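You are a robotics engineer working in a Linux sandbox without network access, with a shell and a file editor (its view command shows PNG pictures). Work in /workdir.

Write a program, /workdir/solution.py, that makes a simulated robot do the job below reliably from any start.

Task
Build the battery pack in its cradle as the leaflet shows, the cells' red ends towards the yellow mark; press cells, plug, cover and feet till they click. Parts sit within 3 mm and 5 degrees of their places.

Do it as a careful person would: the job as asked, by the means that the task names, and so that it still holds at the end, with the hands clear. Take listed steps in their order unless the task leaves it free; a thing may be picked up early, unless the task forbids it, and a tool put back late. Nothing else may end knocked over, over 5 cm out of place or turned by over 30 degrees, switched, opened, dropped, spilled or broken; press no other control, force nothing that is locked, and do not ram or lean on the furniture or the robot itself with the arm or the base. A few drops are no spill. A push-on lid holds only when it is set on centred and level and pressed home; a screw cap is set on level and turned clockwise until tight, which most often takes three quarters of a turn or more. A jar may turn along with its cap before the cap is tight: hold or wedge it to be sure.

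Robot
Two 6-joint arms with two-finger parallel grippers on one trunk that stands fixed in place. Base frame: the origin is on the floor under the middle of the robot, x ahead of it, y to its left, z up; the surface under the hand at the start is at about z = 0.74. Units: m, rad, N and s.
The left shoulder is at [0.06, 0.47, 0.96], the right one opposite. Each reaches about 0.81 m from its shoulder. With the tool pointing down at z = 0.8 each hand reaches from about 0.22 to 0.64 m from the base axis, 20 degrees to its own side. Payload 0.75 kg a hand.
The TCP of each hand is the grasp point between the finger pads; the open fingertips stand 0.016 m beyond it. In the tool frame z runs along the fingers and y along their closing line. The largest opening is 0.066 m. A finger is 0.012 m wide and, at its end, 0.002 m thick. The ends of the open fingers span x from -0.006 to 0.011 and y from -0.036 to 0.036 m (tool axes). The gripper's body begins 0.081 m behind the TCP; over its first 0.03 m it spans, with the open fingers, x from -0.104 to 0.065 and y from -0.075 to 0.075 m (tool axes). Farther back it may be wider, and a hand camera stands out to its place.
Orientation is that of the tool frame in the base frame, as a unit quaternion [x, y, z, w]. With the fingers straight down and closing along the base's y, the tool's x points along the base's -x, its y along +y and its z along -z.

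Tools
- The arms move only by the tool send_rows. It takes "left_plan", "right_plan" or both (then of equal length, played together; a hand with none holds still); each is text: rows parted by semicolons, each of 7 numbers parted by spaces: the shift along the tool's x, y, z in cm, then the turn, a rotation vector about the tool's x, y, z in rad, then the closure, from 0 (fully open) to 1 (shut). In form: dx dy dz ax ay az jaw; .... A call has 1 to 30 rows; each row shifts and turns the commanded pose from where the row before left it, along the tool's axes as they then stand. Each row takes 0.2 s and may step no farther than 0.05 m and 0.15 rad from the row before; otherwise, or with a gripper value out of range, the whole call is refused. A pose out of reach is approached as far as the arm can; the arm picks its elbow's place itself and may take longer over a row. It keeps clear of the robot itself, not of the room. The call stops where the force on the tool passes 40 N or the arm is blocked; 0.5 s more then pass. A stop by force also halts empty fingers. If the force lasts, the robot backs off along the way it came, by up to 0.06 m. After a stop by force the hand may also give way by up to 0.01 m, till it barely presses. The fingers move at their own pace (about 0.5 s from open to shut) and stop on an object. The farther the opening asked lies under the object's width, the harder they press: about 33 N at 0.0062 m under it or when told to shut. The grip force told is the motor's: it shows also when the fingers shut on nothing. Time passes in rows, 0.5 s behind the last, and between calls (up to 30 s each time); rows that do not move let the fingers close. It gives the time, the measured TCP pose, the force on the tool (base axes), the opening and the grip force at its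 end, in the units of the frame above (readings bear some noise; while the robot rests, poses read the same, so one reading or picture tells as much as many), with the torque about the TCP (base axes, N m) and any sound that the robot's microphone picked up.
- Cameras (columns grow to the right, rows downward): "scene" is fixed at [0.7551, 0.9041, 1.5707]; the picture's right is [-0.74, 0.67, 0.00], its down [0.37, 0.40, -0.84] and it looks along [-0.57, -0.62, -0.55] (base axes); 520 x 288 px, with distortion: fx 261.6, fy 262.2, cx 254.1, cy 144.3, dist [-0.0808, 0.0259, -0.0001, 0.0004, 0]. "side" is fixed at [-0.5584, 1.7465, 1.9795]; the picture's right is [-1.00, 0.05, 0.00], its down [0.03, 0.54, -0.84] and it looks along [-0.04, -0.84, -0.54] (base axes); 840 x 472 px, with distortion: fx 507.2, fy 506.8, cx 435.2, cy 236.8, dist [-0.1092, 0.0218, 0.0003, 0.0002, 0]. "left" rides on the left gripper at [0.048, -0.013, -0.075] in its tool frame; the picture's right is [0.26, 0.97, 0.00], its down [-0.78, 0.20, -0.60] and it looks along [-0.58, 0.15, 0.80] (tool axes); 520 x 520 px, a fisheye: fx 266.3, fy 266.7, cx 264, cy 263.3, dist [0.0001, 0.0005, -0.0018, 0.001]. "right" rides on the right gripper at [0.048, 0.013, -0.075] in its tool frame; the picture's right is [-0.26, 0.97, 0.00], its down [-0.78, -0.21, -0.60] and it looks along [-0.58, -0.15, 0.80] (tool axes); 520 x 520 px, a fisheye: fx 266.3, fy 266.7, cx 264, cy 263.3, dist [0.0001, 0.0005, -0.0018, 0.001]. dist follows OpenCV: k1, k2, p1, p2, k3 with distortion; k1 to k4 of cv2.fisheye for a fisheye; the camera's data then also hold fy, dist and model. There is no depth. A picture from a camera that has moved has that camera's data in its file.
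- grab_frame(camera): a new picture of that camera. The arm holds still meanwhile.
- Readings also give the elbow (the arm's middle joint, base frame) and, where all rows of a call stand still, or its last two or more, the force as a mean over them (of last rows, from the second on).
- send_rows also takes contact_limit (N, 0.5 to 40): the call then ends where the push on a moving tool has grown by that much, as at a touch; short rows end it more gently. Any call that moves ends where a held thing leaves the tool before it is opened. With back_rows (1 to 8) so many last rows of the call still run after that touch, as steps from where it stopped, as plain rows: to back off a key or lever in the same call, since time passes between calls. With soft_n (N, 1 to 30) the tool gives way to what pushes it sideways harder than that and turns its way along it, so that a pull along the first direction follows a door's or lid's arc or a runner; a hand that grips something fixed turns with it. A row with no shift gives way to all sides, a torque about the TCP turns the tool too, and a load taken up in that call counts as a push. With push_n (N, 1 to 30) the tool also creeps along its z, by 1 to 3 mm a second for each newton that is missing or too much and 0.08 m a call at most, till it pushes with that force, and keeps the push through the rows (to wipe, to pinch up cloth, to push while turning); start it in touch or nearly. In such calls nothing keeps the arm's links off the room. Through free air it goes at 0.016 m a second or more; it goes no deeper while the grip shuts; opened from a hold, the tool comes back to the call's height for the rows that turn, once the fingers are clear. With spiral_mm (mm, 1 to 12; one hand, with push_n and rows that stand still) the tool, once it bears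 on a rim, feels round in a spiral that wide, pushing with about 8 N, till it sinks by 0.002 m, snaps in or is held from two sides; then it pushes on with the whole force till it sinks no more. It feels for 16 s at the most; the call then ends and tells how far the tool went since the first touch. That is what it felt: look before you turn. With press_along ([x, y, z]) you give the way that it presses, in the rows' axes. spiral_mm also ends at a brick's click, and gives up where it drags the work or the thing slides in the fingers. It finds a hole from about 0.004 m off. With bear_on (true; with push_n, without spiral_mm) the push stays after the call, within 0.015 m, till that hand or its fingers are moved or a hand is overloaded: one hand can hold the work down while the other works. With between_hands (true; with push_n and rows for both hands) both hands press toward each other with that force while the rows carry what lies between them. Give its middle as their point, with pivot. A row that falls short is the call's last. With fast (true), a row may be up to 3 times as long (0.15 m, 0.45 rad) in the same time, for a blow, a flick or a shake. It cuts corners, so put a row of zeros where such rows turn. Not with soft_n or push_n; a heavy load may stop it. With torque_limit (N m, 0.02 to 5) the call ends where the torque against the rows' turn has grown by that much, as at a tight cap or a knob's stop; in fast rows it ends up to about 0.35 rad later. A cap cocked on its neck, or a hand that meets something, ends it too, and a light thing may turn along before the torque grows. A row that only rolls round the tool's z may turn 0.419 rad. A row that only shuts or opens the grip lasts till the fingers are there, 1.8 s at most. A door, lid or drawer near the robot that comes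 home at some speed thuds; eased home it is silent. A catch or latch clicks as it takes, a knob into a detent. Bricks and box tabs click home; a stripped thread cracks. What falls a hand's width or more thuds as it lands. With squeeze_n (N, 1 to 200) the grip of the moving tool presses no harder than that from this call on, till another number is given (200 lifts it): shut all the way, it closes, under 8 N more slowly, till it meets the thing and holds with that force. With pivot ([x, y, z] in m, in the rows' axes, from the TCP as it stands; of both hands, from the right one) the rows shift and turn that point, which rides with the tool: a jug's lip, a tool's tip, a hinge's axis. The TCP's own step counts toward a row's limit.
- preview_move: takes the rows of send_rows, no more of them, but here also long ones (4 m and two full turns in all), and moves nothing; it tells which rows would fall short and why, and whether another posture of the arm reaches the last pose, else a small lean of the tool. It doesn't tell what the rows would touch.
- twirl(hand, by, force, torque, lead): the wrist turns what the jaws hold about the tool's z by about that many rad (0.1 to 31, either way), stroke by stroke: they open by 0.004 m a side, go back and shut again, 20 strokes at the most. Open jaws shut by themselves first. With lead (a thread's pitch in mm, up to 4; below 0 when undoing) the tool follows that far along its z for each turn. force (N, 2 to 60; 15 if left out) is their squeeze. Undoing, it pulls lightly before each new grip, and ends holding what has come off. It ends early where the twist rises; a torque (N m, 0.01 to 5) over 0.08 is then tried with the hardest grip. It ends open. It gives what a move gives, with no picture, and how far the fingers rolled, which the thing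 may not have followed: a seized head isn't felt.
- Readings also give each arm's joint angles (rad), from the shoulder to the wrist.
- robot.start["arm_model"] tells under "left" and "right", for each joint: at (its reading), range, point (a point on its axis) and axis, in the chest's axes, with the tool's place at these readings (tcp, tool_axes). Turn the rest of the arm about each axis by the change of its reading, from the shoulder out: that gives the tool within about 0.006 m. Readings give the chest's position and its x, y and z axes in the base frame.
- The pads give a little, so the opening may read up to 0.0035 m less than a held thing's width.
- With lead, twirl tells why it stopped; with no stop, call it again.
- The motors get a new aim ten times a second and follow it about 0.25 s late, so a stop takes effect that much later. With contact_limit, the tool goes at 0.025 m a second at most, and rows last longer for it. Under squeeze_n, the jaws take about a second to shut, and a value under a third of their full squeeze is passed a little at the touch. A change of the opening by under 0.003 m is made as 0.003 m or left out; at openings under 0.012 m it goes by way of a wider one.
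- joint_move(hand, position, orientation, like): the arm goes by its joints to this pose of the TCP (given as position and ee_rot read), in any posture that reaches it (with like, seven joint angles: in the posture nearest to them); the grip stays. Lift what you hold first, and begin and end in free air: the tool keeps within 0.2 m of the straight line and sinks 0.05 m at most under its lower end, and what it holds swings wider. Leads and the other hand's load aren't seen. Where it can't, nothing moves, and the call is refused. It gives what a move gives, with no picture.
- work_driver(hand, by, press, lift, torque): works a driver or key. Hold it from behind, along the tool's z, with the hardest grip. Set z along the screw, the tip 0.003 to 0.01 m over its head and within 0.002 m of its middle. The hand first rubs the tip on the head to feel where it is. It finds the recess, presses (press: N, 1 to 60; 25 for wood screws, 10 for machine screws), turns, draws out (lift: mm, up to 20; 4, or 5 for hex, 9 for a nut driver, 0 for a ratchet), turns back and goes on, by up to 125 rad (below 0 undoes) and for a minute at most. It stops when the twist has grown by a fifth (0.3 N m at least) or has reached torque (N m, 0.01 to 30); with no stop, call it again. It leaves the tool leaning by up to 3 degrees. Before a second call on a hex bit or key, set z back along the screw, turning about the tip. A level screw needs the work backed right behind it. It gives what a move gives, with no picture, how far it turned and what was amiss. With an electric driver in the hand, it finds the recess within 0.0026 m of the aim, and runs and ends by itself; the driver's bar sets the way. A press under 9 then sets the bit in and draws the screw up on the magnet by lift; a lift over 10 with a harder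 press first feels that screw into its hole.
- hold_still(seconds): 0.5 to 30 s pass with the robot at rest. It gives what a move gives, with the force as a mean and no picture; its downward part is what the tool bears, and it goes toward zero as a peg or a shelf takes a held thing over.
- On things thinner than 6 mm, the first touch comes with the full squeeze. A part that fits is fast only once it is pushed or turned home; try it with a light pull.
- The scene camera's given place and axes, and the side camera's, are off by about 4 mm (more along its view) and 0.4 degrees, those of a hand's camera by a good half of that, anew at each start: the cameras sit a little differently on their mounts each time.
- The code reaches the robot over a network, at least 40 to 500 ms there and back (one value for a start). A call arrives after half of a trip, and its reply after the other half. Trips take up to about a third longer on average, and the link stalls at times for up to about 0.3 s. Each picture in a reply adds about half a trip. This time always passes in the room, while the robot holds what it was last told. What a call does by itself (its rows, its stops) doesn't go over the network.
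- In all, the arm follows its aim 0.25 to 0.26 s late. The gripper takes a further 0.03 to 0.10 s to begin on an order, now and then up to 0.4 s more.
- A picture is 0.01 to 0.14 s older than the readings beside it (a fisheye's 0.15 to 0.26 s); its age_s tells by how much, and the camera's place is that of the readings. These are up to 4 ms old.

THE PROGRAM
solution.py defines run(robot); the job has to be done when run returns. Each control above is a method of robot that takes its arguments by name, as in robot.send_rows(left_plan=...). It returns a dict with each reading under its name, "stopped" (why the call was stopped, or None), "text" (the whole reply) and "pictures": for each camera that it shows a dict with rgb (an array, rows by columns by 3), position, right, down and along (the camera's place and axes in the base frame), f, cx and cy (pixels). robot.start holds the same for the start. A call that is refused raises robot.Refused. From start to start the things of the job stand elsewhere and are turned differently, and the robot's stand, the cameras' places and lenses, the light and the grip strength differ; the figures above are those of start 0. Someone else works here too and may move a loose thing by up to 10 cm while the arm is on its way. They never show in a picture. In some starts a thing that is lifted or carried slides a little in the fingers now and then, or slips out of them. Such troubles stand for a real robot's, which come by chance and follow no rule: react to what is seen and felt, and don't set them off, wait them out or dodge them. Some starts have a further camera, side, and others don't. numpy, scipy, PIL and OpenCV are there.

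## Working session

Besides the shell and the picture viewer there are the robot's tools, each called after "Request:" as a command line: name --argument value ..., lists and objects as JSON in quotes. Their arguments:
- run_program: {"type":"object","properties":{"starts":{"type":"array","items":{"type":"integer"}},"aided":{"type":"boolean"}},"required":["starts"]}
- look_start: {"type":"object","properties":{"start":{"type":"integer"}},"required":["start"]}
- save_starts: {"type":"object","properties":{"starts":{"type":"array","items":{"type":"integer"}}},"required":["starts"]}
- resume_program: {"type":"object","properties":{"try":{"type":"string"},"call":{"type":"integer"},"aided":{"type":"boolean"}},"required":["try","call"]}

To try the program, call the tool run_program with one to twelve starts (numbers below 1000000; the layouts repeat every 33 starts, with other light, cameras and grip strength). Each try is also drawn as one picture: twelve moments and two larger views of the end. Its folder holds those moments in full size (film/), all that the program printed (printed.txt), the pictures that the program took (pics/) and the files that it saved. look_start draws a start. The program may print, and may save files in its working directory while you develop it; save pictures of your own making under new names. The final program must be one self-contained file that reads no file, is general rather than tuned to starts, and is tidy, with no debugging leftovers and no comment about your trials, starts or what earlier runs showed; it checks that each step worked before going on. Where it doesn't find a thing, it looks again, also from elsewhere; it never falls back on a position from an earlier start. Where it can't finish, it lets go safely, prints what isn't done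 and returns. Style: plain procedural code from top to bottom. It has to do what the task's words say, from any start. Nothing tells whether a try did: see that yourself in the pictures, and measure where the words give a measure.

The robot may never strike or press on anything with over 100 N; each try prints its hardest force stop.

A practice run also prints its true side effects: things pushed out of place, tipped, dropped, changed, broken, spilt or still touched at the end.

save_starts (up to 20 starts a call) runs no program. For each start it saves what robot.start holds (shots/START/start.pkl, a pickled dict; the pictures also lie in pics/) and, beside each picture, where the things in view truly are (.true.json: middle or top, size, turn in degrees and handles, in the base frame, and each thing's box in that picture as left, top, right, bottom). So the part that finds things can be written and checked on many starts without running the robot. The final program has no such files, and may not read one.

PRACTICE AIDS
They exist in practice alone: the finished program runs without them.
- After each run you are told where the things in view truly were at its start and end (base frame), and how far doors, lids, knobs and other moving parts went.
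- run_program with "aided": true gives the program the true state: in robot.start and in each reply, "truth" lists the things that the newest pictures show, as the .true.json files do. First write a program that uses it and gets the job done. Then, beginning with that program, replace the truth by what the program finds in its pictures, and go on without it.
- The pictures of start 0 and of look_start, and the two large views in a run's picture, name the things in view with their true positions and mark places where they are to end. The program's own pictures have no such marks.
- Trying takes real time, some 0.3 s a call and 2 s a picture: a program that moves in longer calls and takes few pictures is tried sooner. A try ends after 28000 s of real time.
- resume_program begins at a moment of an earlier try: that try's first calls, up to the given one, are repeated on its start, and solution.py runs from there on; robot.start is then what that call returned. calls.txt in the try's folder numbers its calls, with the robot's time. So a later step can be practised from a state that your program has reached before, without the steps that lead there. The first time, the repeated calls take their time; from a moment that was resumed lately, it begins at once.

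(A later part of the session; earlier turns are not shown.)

```bash
cd /workdir && cat src/a_base.py
```

```text
"""Builds the battery pack: shell, six cells, board, plug, cover and two feet, in the leaflet's order.

The arms calibrate themselves on the cradle. Every part is then found in the hand cameras, measured
again in the fingers, brought over its seat, pressed home and checked in a last picture.
Poses are 4 x 4 matrices; lengths are in metres unless a name or comment says otherwise.
"""
import cv2
import numpy as np
from scipy.spatial.transform import Rotation

HANDS = ('left', 'right')
SIDE = {'left': 1, 'right': -1}
OTHER = {'left': 'right', 'right': 'left'}
MM = 0.001
DEG = np.pi / 180
TABLE = 0.74
WIDEST = 0.066

S = {}  # everything that the program knows; filled by run()


# ---------------------------------------------------------------- poses

def rx(a):
    return np.array([[1, 0, 0], [0, np.cos(a), -np.sin(a)], [0, np.sin(a), np.cos(a)]])


def ry(a):
    return np.array([[np.cos(a), 0, np.sin(a)], [0, 1, 0], [-np.sin(a), 0, np.cos(a)]])


def rz(a):
    return np.array([[np.cos(a), -np.sin(a), 0], [np.sin(a), np.cos(a), 0], [0, 0, 1]])


def rot(vector):
    return cv2.Rodrigues(np.array(vector, float))[0]


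def rotvec(R):
    return Rotation.from_matrix(R).as_rotvec()


def pose(R=np.eye(3), p=(0, 0, 0)):
    M = np.eye(4)
    M[:3, :3], M[:3, 3] = R, p
    return M


def shift(x=0.0, y=0.0, z=0.0):
    return pose(p=(x, y, z))


def inv(M):
    return pose(M[:3, :3].T, -M[:3, :3].T @ M[:3, 3])


def apply(M, points):
    return np.asarray(points, float) @ M[:3, :3].T + M[:3, 3]


def twist(x):
    return pose(rot(x[3:]), x[:3])


def untwist(M):
    return np.r_[M[:3, 3], rotvec(M[:3, :3])]


def yaw_of(M):
    return np.arctan2(M[1, 0], M[0, 0])


def wrap(a):
    return (a + np.pi) % (2 * np.pi) - np.pi


def unit(v):
    return v / (np.linalg.norm(v, axis=-1, keepdims=True) + 1e-12)


def orthonormal(R):
    u, _, v = np.linalg.svd(R)
    return u @ v


def lying(x, y, z, yaw):
    return pose(rz(yaw), (x, y, z))


# ---------------------------------------------------------------- the arms

DOWN = np.diag([-1.0, 1.0, -1.0])
FLANGE = ry(-np.pi / 2) @ DOWN
UPPER_ARM, ELBOW_BEND, FOREARM, HAND_LENGTH = 0.30585, 0.19595, 0.3, 0.1998
REACH = 0.602  # shoulder to wrist, with the elbow still a little bent
SHOULDER_STOP = 1.22
# Friction holds a joint while its aim leads it by something between these two angles.
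BAND = np.array([[-2.6, -41, -8, -2.5, -5, -3], [2.6, -5, 2, 2.5, 0, 3]]) * 1e-3
SAG = np.array([-0.08, -0.035])  # how these change for the shoulder, per m that the wrist is farther out than 0.5 m
STIFFNESS = np.array([80.0, 210.0, 260.0, 60.0, 80.0, 30.0])  # N m per rad


def shoulder(hand):
    return np.array([0.06, 0.47 * SIDE[hand], 0.96])


def forward(hand, q):
    """Tool pose and Jacobian at the six joint angles q."""
    base = shoulder(hand)
    A = rz(q[0])
    elbow = base + (A @ ry(q[1] + ELBOW_BEND))[:, 2] * UPPER_ARM
    B = A @ ry(q[1] + q[2] - np.pi / 2)
    wrist = elbow + B[:, 0] * FOREARM
    C = B @ rx(q[3])
    D = C @ ry(q[4])
    R = D @ rx(q[5]) @ FLANGE
    p = wrist + R[:, 2] * HAND_LENGTH
    axes = np.array([A[:, 2], A[:, 1], A[:, 1], B[:, 0], C[:, 1], D[:, 0]])
    arms = p - np.array([base, base, elbow, wrist, wrist, wrist])
    return pose(R, p), np.hstack([np.cross(axes, arms), axes]).T


def wrist_of(hand, poses):
    return poses[..., :3, 3] - poses[..., :3, 2] * HAND_LENGTH - shoulder(hand)


def joints(hand, M):
    """Joint angles for a tool pose, with the elbow up."""
    w = wrist_of(hand, M)
    bend = np.arccos(np.clip((w @ w - UPPER_ARM ** 2 - FOREARM ** 2) / (2 * UPPER_ARM * FOREARM), -1, 1))
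    lean = np.arctan2(np.hypot(w[0], w[1]), w[2])
    lean -= np.arctan2(FOREARM * np.sin(bend), UPPER_ARM + FOREARM * np.cos(bend))
    q = [np.arctan2(w[1], w[0]), lean - ELBOW_BEND, bend + ELBOW_BEND]
    W = (rz(q[0]) @ ry(q[1] + q[2] - np.pi / 2)).T @ M[:3, :3] @ FLANGE.T
    return np.array(q + [np.arctan2(W[1, 0], -W[2, 0]), np.arccos(np.clip(W[0, 0], -1, 1)),
                         np.arctan2(W[0, 1], W[0, 2])])


def read_pose(hand):
    reading = S['reading']
    return pose(Rotation.from_quat(reading[hand + '_ee_rot']).as_matrix(), reading[hand + '_position'])


def true_pose(hand, as_read):
    return forward(hand, joints(hand, as_read) + S['offsets'][hand])[0]


def tool(hand):
    """Where the tool truly is."""
    return true_pose(hand, read_pose(hand))


def opening(hand):
    return S['reading'][hand + '_gripper_width']


def slack(hand, poses):
    """How much farther out the wrist could go before the arm is stretched or the shoulder nears its stop."""
    x, y, z = np.moveaxis(wrist_of(hand, poses), -1, 0)
    lean = SHOULDER_STOP - 0.02 + ELBOW_BEND + S['offsets'][hand][1]
    drop = np.clip(UPPER_ARM * np.cos(lean) - z, 0, FOREARM)
    return np.minimum(np.sqrt(np.maximum(REACH ** 2 - z ** 2, 0.01)),
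                      UPPER_ARM * np.sin(lean) + np.sqrt(FOREARM ** 2 - drop ** 2)) - np.hypot(x, y)


def in_reach(hand, M):
    q = joints(hand, M)
    return slack(hand, M) > 0.017 and abs(q[3]) < 1.3 and 0.3 < q[4] < 2.1 and abs(q[5]) < 2.88 and q[2] < 2.6


def pulled_in(hand, M, margin=0.002):
    """The pose, drawn towards the shoulder as far as is needed to leave that much slack."""
    return shift(*unit(wrist_of(hand, M)[:2]) * min(slack(hand, M) - margin, 0)) @ M


def read_joints(hand):
    return joints(hand, read_pose(hand))


def send(paths, **options):
    """Plays the aims in paths (hand: list of poses); returns the last reply."""
    steps = {}
    for hand, path in paths.items():
        steps[hand] = []
        for aim in path:
            step = untwist(inv(S['aim'][hand]) @ aim)
            count = int(max(np.linalg.norm(step[:3]) / 0.049, np.linalg.norm(step[3:]) / 0.147)) + 1
            parts = [twist(step * i / count) for i in range(count + 1)]
            steps[hand] += [untwist(inv(a) @ b) for a, b in zip(parts, parts[1:])]
            S['aim'][hand] = aim
    count = max(len(rows) for rows in steps.values())
    heard = ''
    for first in range(0, count, 30):
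        plans = {}
        for hand, rows in steps.items():
            rows = (rows + [np.zeros(6)] * (count - len(rows)))[first:first + 30]
            plans[hand + '_plan'] = '; '.join(
                ' '.join('%.5f' % v for v in [*row[:3] * 100, *row[3:], 1 - S['jaw'][hand] / WIDEST]) for row in rows)
        reply = S['robot'].send_rows(**plans, **options)
        S['reading'].update(reply)
        S['clicks'] += sum(line.count('snap') + line.count('click') for line in reply['text'].split('\n') if line.startswith('heard'))
        if reply['stopped']:
            S['slipped'] |= 'left the tool' in reply['stopped']
            S['aim'].update({hand: read_pose(hand) for hand in paths})
            break
    return reply


def route(hand, start, end, pace):
    """Poses from start to end along a line, turning the way that the wrist's roll allows."""
    turn = joints(hand, end) - joints(hand, start)
    spin = Rotation.from_matrix(end[:3, :3] @ start[:3, :3].T).as_quat()
    spin = turn[0] - turn[5] + wrap(2 * np.arctan2(spin[2], spin[3]) - turn[0] + turn[5])
    tilt = rotvec(start[:3, :3].T @ rz(-spin) @ end[:3, :3])
    line = end[:3, 3] - start[:3, 3]
    count = int(max(np.linalg.norm(line) / pace, (abs(spin) + np.linalg.norm(tilt)) / 0.13)) + 1
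    margin = np.clip(min(slack(hand, start), slack(hand, end)), -0.001, 0.006)
    return [pulled_in(hand, pose(rz(spin * t) @ start[:3, :3] @ rot(tilt * t), start[:3, 3] + line * t), margin)
            for t in np.arange(1, count + 1) / count]


def band_at(hand, q):
    band = S['band'][hand].copy()
    band[:, 1] += SAG * (UPPER_ARM * np.sin(q[1] + ELBOW_BEND) + FOREARM * np.sin(q[1] + q[2]) - 0.5)
    return band


def aim_for(hand, q, lead):
    """The aim under which the joints come to rest at q; lead is 1 for a rising joint, -1 for a falling one."""
    low, high = band_at(hand, q)
    q = q + (low + high) / 2 + lead * (high - low) / 2
    q[1], q[2] = min(q[1], SHOULDER_STOP - 0.008), max(q[2], ELBOW_BEND + 0.1)
    return forward(hand, q)[0]


def aims(hand, targets, pace):
    """The aims that bring the tool through the true poses in targets, with friction allowed for."""
    now, here = read_joints(hand), tool(hand)
    low, high = band_at(hand, now)
    lead = np.clip((2 * (joints(hand, S['aim'][hand]) - now) - low - high) / (high - low), -1, 1)
    path = []
    for target in targets:
        for M in route(hand, here, target, pace):
            goal = joints(hand, M) - S['offsets'][hand]
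            before, lead = lead, np.clip(lead + (goal - now) / 0.0015, -1, 1)
            if abs(lead[1] - before[1]) > 0.7:
                path.append(aim_for(hand, now, lead))
            path.append(aim_for(hand, goal, lead))
            now, here = goal, M
    S['goal'][hand] = now, lead
    return path + path[-1:]


def learn_friction(hand):
    """Shifts the friction band by part of what the last move in free air has missed."""
    goal, lead = S['goal'][hand]
    miss = np.clip(goal - read_joints(hand), -0.015, 0.015)
    band = S['band'][hand] + 0.45 * miss
    band[:, 1] += 0.35 * miss[1] * lead[1] * np.array([-1, 1])
    S['band'][hand] = np.clip(band, BAND - 0.03, BAND + 0.03)
    S['band'][hand][0, 1] = min(S['band'][hand][0, 1], S['band'][hand][1, 1] - 0.02)


def move(hand, *targets, pace=0.035, free=True):
    """Moves the tool through the poses; tells whether it was not stopped. Free means that it should touch nothing."""
    if send({hand: aims(hand, targets, pace)})['stopped']:
        return False
    if free and np.linalg.norm((forward(hand, S['goal'][hand][0])[0] - read_pose(hand))[:3, 3]) > 0.022:
        anchor(hand)
        return not send({hand: aims(hand, targets[-1:], pace)})['stopped']
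    if free:
        learn_friction(hand)
    return True


def move_both(targets):
    if not send({hand: aims(hand, targets[hand], 0.035) for hand in HANDS})['stopped']:
        for hand in HANDS:
            learn_friction(hand)


def push(hand, force, rows=4, sink=0.0):
    """Bears on what lies under the tool with a force (base axes), rising over some rows."""
    q = read_joints(hand)
    J = forward(hand, q + S['offsets'][hand])[1]
    way = np.linalg.solve(J, np.r_[unit(np.array(force, float)), 0, 0, 0])
    load = J[:3].T @ force / STIFFNESS + way * sink
    path = [aim_for(hand, q + load * i / rows, np.tanh(way * 2)) for i in range(1, rows + 1)]
    return send({hand: path + path[-1:]})


def relax(hand):
    """Takes the load off the joints without moving them."""
    return send({hand: [aim_for(hand, read_joints(hand), np.zeros(6))]})


def set_jaw(hand, width, **options):
    S['jaw'][hand] = float(np.clip(width, 0, WIDEST))
    return send({hand: [S['aim'][hand]] * 2}, **options)


def anchor(hand):
    """Gives the arm a known aim, near where it stands; an arm that falls short drops the aim that it had."""
    M = shift(z=0.005) @ read_pose(hand)
    try:
        S['reading'].update(S['robot'].joint_move(hand=hand, position=M[:3, 3].tolist(),
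                                                  orientation=Rotation.from_matrix(M[:3, :3]).as_quat().tolist()))
        S['aim'][hand] = M
    except S['robot'].Refused:
        pass
```

```bash
cd /workdir && cat src/b_see.py src/c_shapes.py
```

```text
# ---------------------------------------------------------------- pictures

MOUNT = {hand: pose(orthonormal([[0.2563 * s, -0.7757, -0.5766], [0.9666, 0.2057 * s, 0.1529 * s], [0, -0.5966, 0.8026]]),
                    (0.0475, -0.0125 * s, -0.0746)) for hand, s in SIDE.items()}
# Corners of a hull around one open finger, in the tool frame (mm).
FINGER_HULL = MM * np.array([[9, 32.5, 16.8], [0, 32.2, 15.4], [-22, 35, -60], [-22, 38, -80], [12.5, 64, -22],
                             [13, 95, -42], [16, 95, -62], [18, 38, -80]])


def pixels(lens, points):
    """Fisheye projection of points in the camera frame."""
    r = np.hypot(points[..., 0], points[..., 1]) + 1e-12
    angle = np.arctan2(r, points[..., 2])
    k, t = lens['dist'], angle * angle
    scale = angle * (1 + t * (k[0] + t * (k[1] + t * (k[2] + t * k[3])))) / r
    return np.stack([lens['cx'] + lens['f'] * scale * points[..., 0],
                     lens['cy'] + lens['fy'] * scale * points[..., 1]], -1)


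def sample(image, at):
    flat = at.reshape(-1, 2).astype(np.float32)
    count = len(flat)
    flat = np.vstack([flat, np.zeros((1024 - count % 1024, 2), np.float32)]).reshape(-1, 1024, 2)
    values = cv2.remap(image, flat, None, cv2.INTER_LINEAR)
    return values.reshape(flat.shape[0] * 1024, -1)[:count].reshape(at.shape[:-1] + image.shape[2:])


def mount(hand):
    """The camera's pose in the tool frame."""
    return MOUNT[hand] @ twist(S['mount'][hand])


def eye(picture):
    """The camera's true pose when it took the picture."""
    return true_pose(picture['hand'], picture['tool']) @ mount(picture['hand'])


def free_view(picture):
    """Mask of the pixels that show neither the gripper nor the black rim."""
    height, width = picture['rgb'].shape[:2]
    v, u = np.mgrid[:height, :width]
    u, v = (u - picture['cx']) / picture['f'], (v - picture['cy']) / picture['fy']
    rays = np.dstack([u, v, np.hypot(u, v) / np.tan(np.hypot(u, v) + 1e-9)]) @ mount(picture['hand'])[:3, :3].T
    free = ((np.hypot(u, v) < 1.1) & (unit(rays)[..., 2] > 0.02)).astype(np.uint8)
    mix = np.linspace(0, 1, 12)[:, None, None, None]
    for side in (1, -1):
        hull = (FINGER_HULL - [0, (WIDEST - picture['opening']) / 2, 0]) * [1, side, 1]
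        points = apply(inv(mount(picture['hand'])), (hull[:, None] * mix + hull[None] * (1 - mix)).reshape(-1, 3))
        flat = cv2.convexHull((points[:, :2] / np.maximum(points[:, 2:], 0.002)).astype(np.float32))[:, 0]
        rim = unit(np.c_[flat, np.ones(len(flat))])
        rim = (rim[:, None] * (1 - mix[:, 0, 0]) + np.roll(rim, -1, 0)[:, None] * mix[:, 0, 0]).reshape(-1, 3)
        cv2.fillPoly(free, [np.int32(np.round(pixels(picture, rim)))], 0)
    return cv2.erode(free, np.ones((5, 5), np.uint8), borderValue=0).astype(np.float32)


def prepare(hand, raw, width):
    picture = {key: raw[key] for key in ('rgb', 'f', 'fy', 'cx', 'cy', 'dist')}
    camera = pose(orthonormal(np.stack([raw['right'], raw['down'], raw['along']], 1)), raw['position'])
    picture.update(hand=hand, tool=camera @ inv(MOUNT[hand]), opening=width)
    picture['smooth'] = cv2.GaussianBlur(raw['rgb'].astype(np.float32), (0, 0), 0.7)
    picture['free'] = free_view(picture)
    return picture


def look(hand):
    return prepare(hand, S['robot'].grab_frame(camera=hand)['pictures'][hand], opening(hand))


def bench_grey(picture):
    """The colour that the bare bench has, or would have, at each pixel."""
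    camera = eye(picture)
    places = plane(np.clip(camera[:2, 3], (0.42, -0.45), (0.5, 0.15)), (0.2, 0.3), TABLE, 6 * MM)
    at = pixels(picture, apply(inv(camera), places.reshape(-1, 3)))
    at = at[sample(picture['free'], at) > 0.99]
    colour = np.log(sample(picture['smooth'], at) + 4)
    level = colour.mean(1)
    tint = colour - level[:, None]
    grey = (np.abs(tint).max(1) < 0.2) & (level > np.log(55))
    if grey.sum() < 50:
        return np.full(3, 140.0)
    terms = lambda u, v: np.stack([1 + 0 * u, u, v, u * u, u * v, v * v], -1)
    A = terms(*(at / 260 - 1).T)
    field, own_tint = np.r_[np.percentile(level[grey], 40), np.zeros(5)], np.median(tint[grey], 0)
    for tolerance in (0.2, 0.15, 0.12, 0.1):
        bare = (np.abs(level - A @ field) < tolerance) & (np.abs(tint - own_tint).max(1) < tolerance / 3)
        if bare.sum() > 20:
            field = np.linalg.solve(A[bare].T @ A[bare] + np.diag([0, 3, 3, 8, 8, 8]), A[bare].T @ level[bare])
            own_tint = np.median(tint[bare], 0)
    v, u = np.mgrid[:picture['rgb'].shape[0], :picture['rgb'].shape[1]] / 260 - 1
    return np.exp((terms(u, v) @ field)[..., None] + own_tint)


def layers(picture):
    """For each colour that matters, how surely each pixel has it; level is the log of its brightness."""
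    if 'layers' not in picture:
        r, g, b = np.moveaxis(np.log((picture['smooth'] + 4) / bench_grey(picture)), -1, 0).astype(np.float32)
        level = (r + g + b) / 3
        ramp = lambda value, low, high: np.clip((value - low) / (high - low), 0, 1)
        tint = np.maximum(np.abs(r - g), np.abs(b - g))
        picture['layers'] = {
            'green': ramp(np.minimum(g - r, g - b + 0.1), 0.15, 0.35) * ramp(g, -1.5, -1.1),
            'red': ramp(r - g, 0.45, 0.7) * ramp(r, -1.0, -0.7),
            'yellow': ramp(g - b, 0.35, 0.55) * ramp(r - g, -0.08, 0) * ramp(r - g, 0.55, 0.4) * ramp(r, -0.6, -0.4),
            'blue': ramp(np.minimum(b - r, b - g + 0.2), 0.25, 0.45) * ramp(b, -0.9, -0.6),
            'dark': ramp(level, -0.55, -0.8) * ramp(tint, 0.45, 0.3),
            'cream': ramp(r, 0.06, 0.2) * ramp(r - g, 0.3, 0.2),
            'gold': ramp(g - b, 0.06, 0.25) * ramp(r, -0.25, 0) * ramp(r - g, 0.4, 0.3) * ramp(r - g, -0.08, -0.02),
            'plain': ramp(tint, 0.13, 0.08) * ramp(level, 0.2, 0.13) * ramp(level, -0.55, -0.4),
            'floor': ramp(r - b, 0.25, 0.4) * ramp(r - g, 0.12, 0.2) * ramp(r - g, 0.8, 0.65),
            'strange': np.maximum.reduce([ramp(tint, 0.12, 0.2), ramp(level, 0.18, 0.25), ramp(level, -0.9, -1.2)]),
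            'level': np.clip(level, -0.5, 0.2)}
    return picture['layers']


def plane(middle, half, z, step):
    """A grid of points at height z, with columns along x."""
    x, y = np.meshgrid(*(np.arange(c - h, c + h + 1e-9, step) for c, h in zip(middle, half)))
    return np.dstack([x, y, z + 0 * x]).astype(np.float32)


def evidence(pictures, places, names, taken=()):
    """The named layers at the places, the nearest views counting most, and where anything was seen.

    What the things taken cover in a picture is left out."""
    total, sums = 1e-9, dict.fromkeys(names, 0)
    for picture in pictures:
        points = apply(inv(eye(picture)), places)
        at = pixels(picture, points).astype(np.float32)
        free = cv2.remap(picture['free'] * ~covered(picture, taken), at, None, cv2.INTER_LINEAR) > 0.99
        weight = free / (10 * np.linalg.norm(points, axis=-1)) ** 6
        total = total + weight
        for name in names:
            sums[name] = sums[name] + weight * cv2.remap(layers(picture)[name], at, None, cv2.INTER_LINEAR)
    return {name: (value / total).astype(np.float32) for name, value in sums.items()}, total > 1e-6


# ---------------------------------------------------------------- fitting outlines
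# An outline is an array with one row for each edge point: place, direction of the edge, a direction
# that points out of the thing, and the mix of red, green and blue that is higher inside than outside.

BRIGHT = np.ones(3) / 3
DARK = -BRIGHT
YELLOW = np.array([0.5, 0.5, -1])
GREEN = np.array([-0.6, 1, -0.4])
RED = np.array([1, -0.6, -0.4])
BLUE = np.array([-0.8, -0.2, 1])
EITHER = np.zeros(3)  # stands for brighter or darker


def edge(a, b, outward, colour, step=3.0, margin=1.0):
    """Edge points from a to b, both in mm."""
    a, b = np.array(a, float), np.array(b, float)
    length = np.linalg.norm(b - a)
    t = np.linspace(margin / length, 1 - margin / length, max(2, int(length / step)))[:, None]
    return np.hstack([(a + (b - a) * t) * MM, np.tile(np.r_[(b - a) / length, outward, colour], (len(t), 1))])


def rectangle(x0, x1, y0, y1, z, colour, step=3.0, margin=1.0):
    return np.vstack([edge((x0, y0, z), (x1, y0, z), (0, -1, 0), colour, step, margin),
                      edge((x0, y1, z), (x1, y1, z), (0, 1, 0), colour, step, margin),
                      edge((x0, y0, z), (x0, y1, z), (-1, 0, 0), colour, step, margin),
                      edge((x1, y0, z), (x1, y1, z), (1, 0, 0), colour, step, margin)])


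def box_outline(low, high, viewer, colour, step=3.0, inner=False):
    """The silhouette of a box (mm) as seen from viewer (m); with inner, its other visible edges too."""
    corners = np.array([low, high], float)
    facing = np.array([viewer / MM < corners[0], viewer / MM > corners[1]])
    edges = []
    for along, i, j in ((0, 1, 2), (1, 0, 2), (2, 0, 1)):
        for si, sj in ((0, 0), (0, 1), (1, 0), (1, 1)):
            if facing[si, i] != facing[sj, j] or inner and facing[si, i]:
                ends, outward = corners.copy(), np.zeros(3)
                ends[:, i], ends[:, j] = corners[si, i], corners[sj, j]
                outward[[i, j]] = 2 * si - 1, 2 * sj - 1
                edges.append(edge(ends[0], ends[1], outward, colour, step, 0.6))
    return np.vstack(edges) if edges else np.zeros((0, 12))


def hidden(points, viewer, boxes):
    """Which points lie behind one of the boxes, each given as (pose, low corner, high corner)."""
    behind = np.zeros(len(points), bool)
    for frame, low, high in boxes:
        origin = apply(inv(frame), viewer)
        rays = apply(inv(frame), points) - origin + 1e-12
        near, far = np.sort([(np.array(low) - origin) / rays, (np.array(high) - origin) / rays], 0)
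        behind |= near.max(1) < np.minimum(far.min(1), 0.995)
    return behind


def find_edges(picture, M, outline, radius):
    """For each outline point the best edge within radius pixels: place, normal, strength, in view."""
    P = outline[:, :3]
    at = pixels(picture, apply(M, P))
    along = unit(pixels(picture, apply(M, P + outline[:, 3:6] * 1e-4)) - at)
    normal = along[:, ::-1] * [1, -1]
    normal *= np.sign(((pixels(picture, apply(M, P + outline[:, 6:9] * 1e-4)) - at) * normal).sum(1))[:, None]
    steps = np.arange(-radius - 1, radius + 1.01, 0.5)
    comb = (at[:, None, None] + steps[:, None, None] * normal[:, None, None]
            + np.array([-1.3, 0, 1.3])[:, None] * along[:, None, None])
    either = ~outline[:, 9:].any(1, keepdims=True)
    profile = (sample(picture['smooth'], comb).mean(2) * (outline[:, 9:] + either * BRIGHT)[:, None]).sum(2)
    free = sample(picture['free'], comb[:, :, 1]) > 0.99
    slope = (profile[:, :-2] - profile[:, 2:]) * (free[:, :-2] & free[:, 2:])
    slope = np.where(either, np.abs(slope), slope)
    peaks = slope[:, 1:-1] * ((slope[:, 1:-1] >= slope[:, :-2]) & (slope[:, 1:-1] >= slope[:, 2:]))
    best = (peaks * (1 - 0.5 * (steps[2:-2] / radius) ** 2)).argmax(1)
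    rows = np.arange(len(P))
    a, b, c = (slope[rows, best + i] for i in range(3))
    offset = steps[best + 2] + 0.25 * np.clip((a - c) / (a - 2 * b + c - 1e-6), -1, 1)
    middle = len(steps) // 2
    return at + offset[:, None] * normal, normal, peaks[rows, best], free[:, middle - 2:middle + 3].all(1)


def fit(pictures, shape, start, spread, boxes=(), radii=(7, 5, 3, 2, 2), least=3.0):
    """Fits shape (viewer -> outline) near the pose start; spread is the prior's deviation in start's axes.

    Gives the pose, the information that the pictures hold on it, the number of edge points
    that agree, and their share of those in view."""
    prior = np.diag(1 / np.square(spread))
    X, info, count, in_view = start, np.zeros((6, 6)), 0, 0
    for radius in radii:
        views = []
        for picture in pictures:
            camera = eye(picture)
            outline = shape(apply(inv(X), camera[:3, 3]))
            outline = outline[~hidden(apply(X, outline[:, :3]), camera[:3, 3], boxes)]
            if len(outline) > 5:
                views.append((picture, inv(camera), outline[:, :3], *find_edges(picture, inv(camera) @ X, outline, radius)))
        for _ in range(3):
            info, pull, count, in_view = np.zeros((6, 6)), np.zeros(6), 0, 0
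            for picture, to_camera, P, found, normal, strength, free in views:
                M = to_camera @ X
                points = apply(M, P)
                at = pixels(picture, points)
                miss = ((at - found) * normal).sum(1)
                slope = np.stack([((pixels(picture, points + d * 1e-5) - at) * normal).sum(1) for d in M[:3, :3].T], 1) / 1e-5
                J = np.hstack([slope, np.cross(P, slope)])
                trust = free * np.clip(strength / least - 1, 0, 1)
                weight = trust / (1 + (miss / (0.3 * radius)) ** 2) ** 2 / (0.45 * radius) ** 2
                info, pull = info + J.T @ (J * weight[:, None]), pull + J.T @ (weight * miss)
                count, in_view = count + int(((trust > 0) & (np.abs(miss) < 1)).sum()), in_view + free.sum()
            X = X @ twist(-np.linalg.solve(info + prior, pull + prior @ untwist(inv(start) @ X)))
    return {'pose': X, 'info': info, 'count': count, 'share': count / max(in_view, 1)}


def scan(picture, shape, start, reach, turn, boxes=()):
    """The pose on the plane of start, within reach and turn of it, where the outline meets most edges."""
    camera = eye(picture)
    outline = shape(apply(inv(start), camera[:3, 3]))
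    outline = outline[~hidden(apply(start, outline[:, :3]), camera[:3, 3], boxes)]
    outline = outline[::max(1, len(outline) // 70)]
    if len(outline) < 6:
        return start
    blurred = cv2.GaussianBlur(picture['smooth'], (0, 0), 1.5)
    slopes = [cv2.Sobel(blurred, -1, dx, 1 - dx) / 8 * picture['free'][..., None] for dx in (1, 0)]
    step = max(3.0 * np.linalg.norm(camera[:3, 3] - start[:3, 3]) / picture['f'], reach / 14)
    grid = np.arange(-int(reach / step), int(reach / step) + 1) * step
    shifts = np.stack(np.meshgrid(grid, grid, [0]), -1).reshape(-1, 3)
    turns = int(turn * np.abs(outline[:, :2]).max() / step / 1.5) + 1
    best = (-1, start)
    for angle in np.linspace(-turn, turn, 2 * turns + 1):
        X = start @ pose(rz(angle))
        M = inv(camera) @ X
        points = apply(M, outline[:, :3])
        at = pixels(picture, points)
        normal = unit(pixels(picture, apply(M, outline[:, :3] + outline[:, 3:6] * 1e-4)) - at)[:, ::-1] * [1, -1]
        normal *= np.sign(((pixels(picture, apply(M, outline[:, :3] + outline[:, 6:9] * 1e-4)) - at) * normal).sum(1))[:, None]
        moved = pixels(picture, (points + (shifts @ M[:3, :3].T)[:, None]).astype(np.float32))
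        drop = -sum((sample(slopes[i], moved) * (outline[:, 9:] * normal[:, i:i + 1])).sum(2) for i in (0, 1))
        score = np.sqrt(np.clip(drop, 0, 12)).sum(1)
        if score.max() > best[0]:
            best = (score.max(), X @ shift(*shifts[score.argmax()]))
    return best[1]


# ---------------------------------------------------------------- the things' shapes (mm)
# Each thing has x along its length and z up, from the middle of its underside. The shell's x points to its
# tongue, the cradle's to its mark. Cell and plug are taken from their centres: a cell's x points to its
# red end, the plug's to its comb.

# The silhouettes of the open fingers in the tool frame: ends of each edge and the way out of it.
FINGER_EDGES = [((7.5, 32.8, 16.7), (0.6, 32.4, 15.2), (0, 0, 1)), ((7.5, -33.3, 16.7), (0.6, -32.6, 15.3), (0, 0, 1)),
                ((-1.05, 32.25, 12.01), (-16.46, 36.15, -41.5), (-1, -1, 0)),
                ((-1.45, -32.28, 12.11), (-17.68, -35.61, -41.22), (-1, 1, 0)),
                ((8.62, 34.4, 14.78), (11.53, 62.45, -21.17), (1, 1, 0.5)),
                ((8.44, -34.94, 14.76), (12.53, -63.35, -20.83), (1, -1, 0.5))]
CRADLE_TOP = TABLE + 6 * MM
CRADLE_EDGES = np.vstack([rectangle(-137, 137, -39.9, 39.9, 0, BRIGHT, 4, 5),
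                          edge((135.6, -22, 0), (135.6, 22, 0), (1, 0, 0), YELLOW),
                          *(edge((128, 21.8 * s, 0), (135.6, 21.8 * s, 0), (0, s, 0), YELLOW, 2) for s in (1, -1))])
TONGUE_EDGES = np.vstack([edge((126.7, -27, 3.7), (126.7, 27, 3.7), (1, 0, 0), YELLOW, 2),
                          *(edge((111, 27.1 * s, 3.7), (126.7, 27.1 * s, 3.7), (0, s, 0), YELLOW, 2) for s in (1, -1))])
DIVIDERS = [(np.eye(4), MM * np.array([x - 1.5, y, 0]), MM * np.array([x + 1.5, y + 19, 17.5])) for x in (-105, -35, 35, 105) for y in (-24, 5)]


def cradle_shape(viewer):
    return CRADLE_EDGES


def holder_shape(viewer):
    return rectangle(-121.8, 121.8, -45.9, 45.9, 3, BLUE, 5, 4)


def shell_shape(viewer):
    """The silhouette, the tongue and the metal contacts that face the viewer."""
    body = box_outline((-110, -28.9, 0), (110, 28.9, 7), viewer, DARK)
    edges = [body[body[:, 0] < 0.1095], TONGUE_EDGES]
    for x, facing in [(bay + 33.1 * end, -end) for bay in (-70, 0, 70) for end in (1, -1)]:
        if (viewer[0] - x * MM) * facing > 0.3 * viewer[2]:
            edges += [rectangle(7.4, 15, y - 3.65, y + 3.65, x, BRIGHT, 1.7)[:, [2, 1, 0, 5, 4, 3, 8, 7, 6, 9, 10, 11]] for y in (14.5, -14.5)]
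    edges = np.vstack(edges)
    return edges[~hidden(edges[:, :3], viewer, DIVIDERS)]


def box_shape(low, high, colour, step):
    return lambda viewer: box_outline(low, high, viewer, colour, step)


def foot_shape(viewer):
    """The top, which is lighter than the sides and than the shade around them."""
    return rectangle(-11.5, 11.5, -6.6, 6.6, 12, BRIGHT, 1.2)


def arc(x, first, last, outward, colour):
    angle = np.linspace(first, last, 11)[1:-1]
    c, s, none = np.cos(angle), np.sin(angle), 0 * angle
    return np.c_[np.c_[none + x, 8.9 * c, 8.9 * s] * MM, none, -s, c, none + outward, none, none, np.tile(colour, (9, 1))]


def cell_shape(viewer):
    middle = np.arctan2(viewer[2], viewer[1])
    half = np.arccos(min(8.9 * MM / np.hypot(viewer[1], viewer[2]), 0.9))
    near, far = (middle - 0.85 * half, middle + 0.85 * half), (middle + half, middle + 2 * np.pi - half)
    edges = [arc(21.7, *near, -1, (RED - GREEN) / 2), arc(31.4, *(far if viewer[0] > 0.032 else near), 1, RED),
             arc(-32.2, *(far if viewer[0] < -0.032 else near), -1, GREEN)]
    for angle in (middle - half, middle + half):
        out = np.array([0, np.cos(angle), np.sin(angle)])
        edges += [edge(out * 8.9 + [a, 0, 0], out * 8.9 + [b, 0, 0], out, colour, 2)
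                  for a, b, colour in ((-32, 20, GREEN), (23, 30, RED))]
    return np.vstack(edges)


BOARD_BOX = (-61.6, -0.9, 0.5), (61.6, 0.9, 18)
PLUG_BOX = (-8, -19.9, -9.9), (8, 19.9, 9.9)
FOOT_BOX = (-11.8, -6.9, 0), (11.8, 6.9, 12)
SHAPES = {'cradle': cradle_shape, 'holder': holder_shape, 'shell': shell_shape, 'foot': foot_shape, 'cell': cell_shape,
          'cover': box_shape((-110, -29, 0), (110, 29, 16.2), DARK, 3), 'board': box_shape(*BOARD_BOX, GREEN, 2),
          'plug': box_shape(*PLUG_BOX, BRIGHT, 1.5), 'closed pack': box_shape((-110, -29, 0), (110, 29, 24.2), DARK, 2)}
# In the fingers, a thing may be seen against any ground.
HELD_FOOT_SHAPES = [box_shape(*FOOT_BOX, colour, 1.2) for colour in (DARK, BRIGHT)]
SHADED_SHAPES = {'board': [box_shape(*BOARD_BOX, EITHER, 2)], 'plug': [box_shape(*PLUG_BOX, EITHER, 1.5)]}


def mirrored(*boxes):
    """The boxes (x0, x1, y0, y1, z0, z1) and their images on the other sides of both middle lines."""
    return [(*sorted([sx * b[0], sx * b[1]]), *sorted([sy * b[2], sy * b[3]]), *b[4:])
            for b in boxes for sx in (1, -1) for sy in (1, -1)]


# What each thing takes up; the first box is its bulk, which hides what lies behind it.
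SOLIDS = {
    'cradle': [(-137, 137, -40, 40, -6, 0)] + mirrored((96, 114, 30, 37, 0, 8), (119, 126, 0, 18, 0, 8)),
    'holder': [(-122, 122, -46, 46, 0, 4)] + mirrored((0, 108, 21, 28, 0, 10), (47, 56, 34, 44, 0, 10)),
    'shell': [(-110, 128, -29, 29, 0, 3)] + mirrored(
        (0, 110, 25, 29, 0, 9), (33, 37, 5, 24, 0, 18), (103, 107, 5, 24, 0, 18), (53, 66, 0, 5, 0, 14),
        *((x - 4, x + 4, y - 1, y + 1, 0, 13) for x in (24, 46, 94) for y in (4, 24.5))),
    'cover': [(-110, 110, -29, 29, 0, 16)] + mirrored((63.5, 92.5, 0, 9.5, 0, 21)),
    'board': [(-62, 62, -1, 1, 0, 18)],
    'plug': [(-8, 8, -20, 20, -10, 10)],
    'foot': [(-12, 12, -7, 7, 0, 12)],
    'cell': [(-32, 32, -6.8, 6.8, -6.8, 6.8)] + [(x, x + 22, -w, w, -h, h) for x in (-33, -11, 11) for w, h in ((9, 3.5), (3.5, 9))],
}


def corners(box):
    return MM * np.array([[x, y, z] for x in box[:2] for y in box[2:4] for z in box[4:]])


def bulk(thing, grow=0.0):
    box = np.reshape(SOLIDS[thing['kind']][0], (3, 2)) * MM
    return thing['pose'], box[:, 0] - grow, box[:, 1] + grow


def others(*but):
    """The bulks of all known things but those given."""
    return [bulk(thing, MM) for thing in S['things'] if not any(thing is one for one in but)
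            and thing['kind'] not in ('holder', 'shell')]


def covered(picture, things, grow=2.5):
    """Mask of the pixels that the things, grown by some mm, take up."""
    mask = np.zeros(picture['rgb'].shape[:2], np.uint8)
    to_camera = inv(eye(picture))
    for thing in things:
        box = np.add(SOLIDS[thing['kind']][0], np.array([-1, 1] * 3) * (grow + 1.5 * (thing['kind'] == 'cell')))
        box[5] += 5 * (thing['kind'] == 'shell')
        cuts = np.linspace(box[0], box[1], int((box[1] - box[0]) / 40) + 2)
        for piece in zip(cuts, cuts[1:]):
            at = pixels(picture, apply(to_camera @ thing['pose'], corners([*piece, *box[2:]])))
            cv2.fillConvexPoly(mask, cv2.convexHull(np.int32(np.round(at))), 1)
    return mask > 0
```

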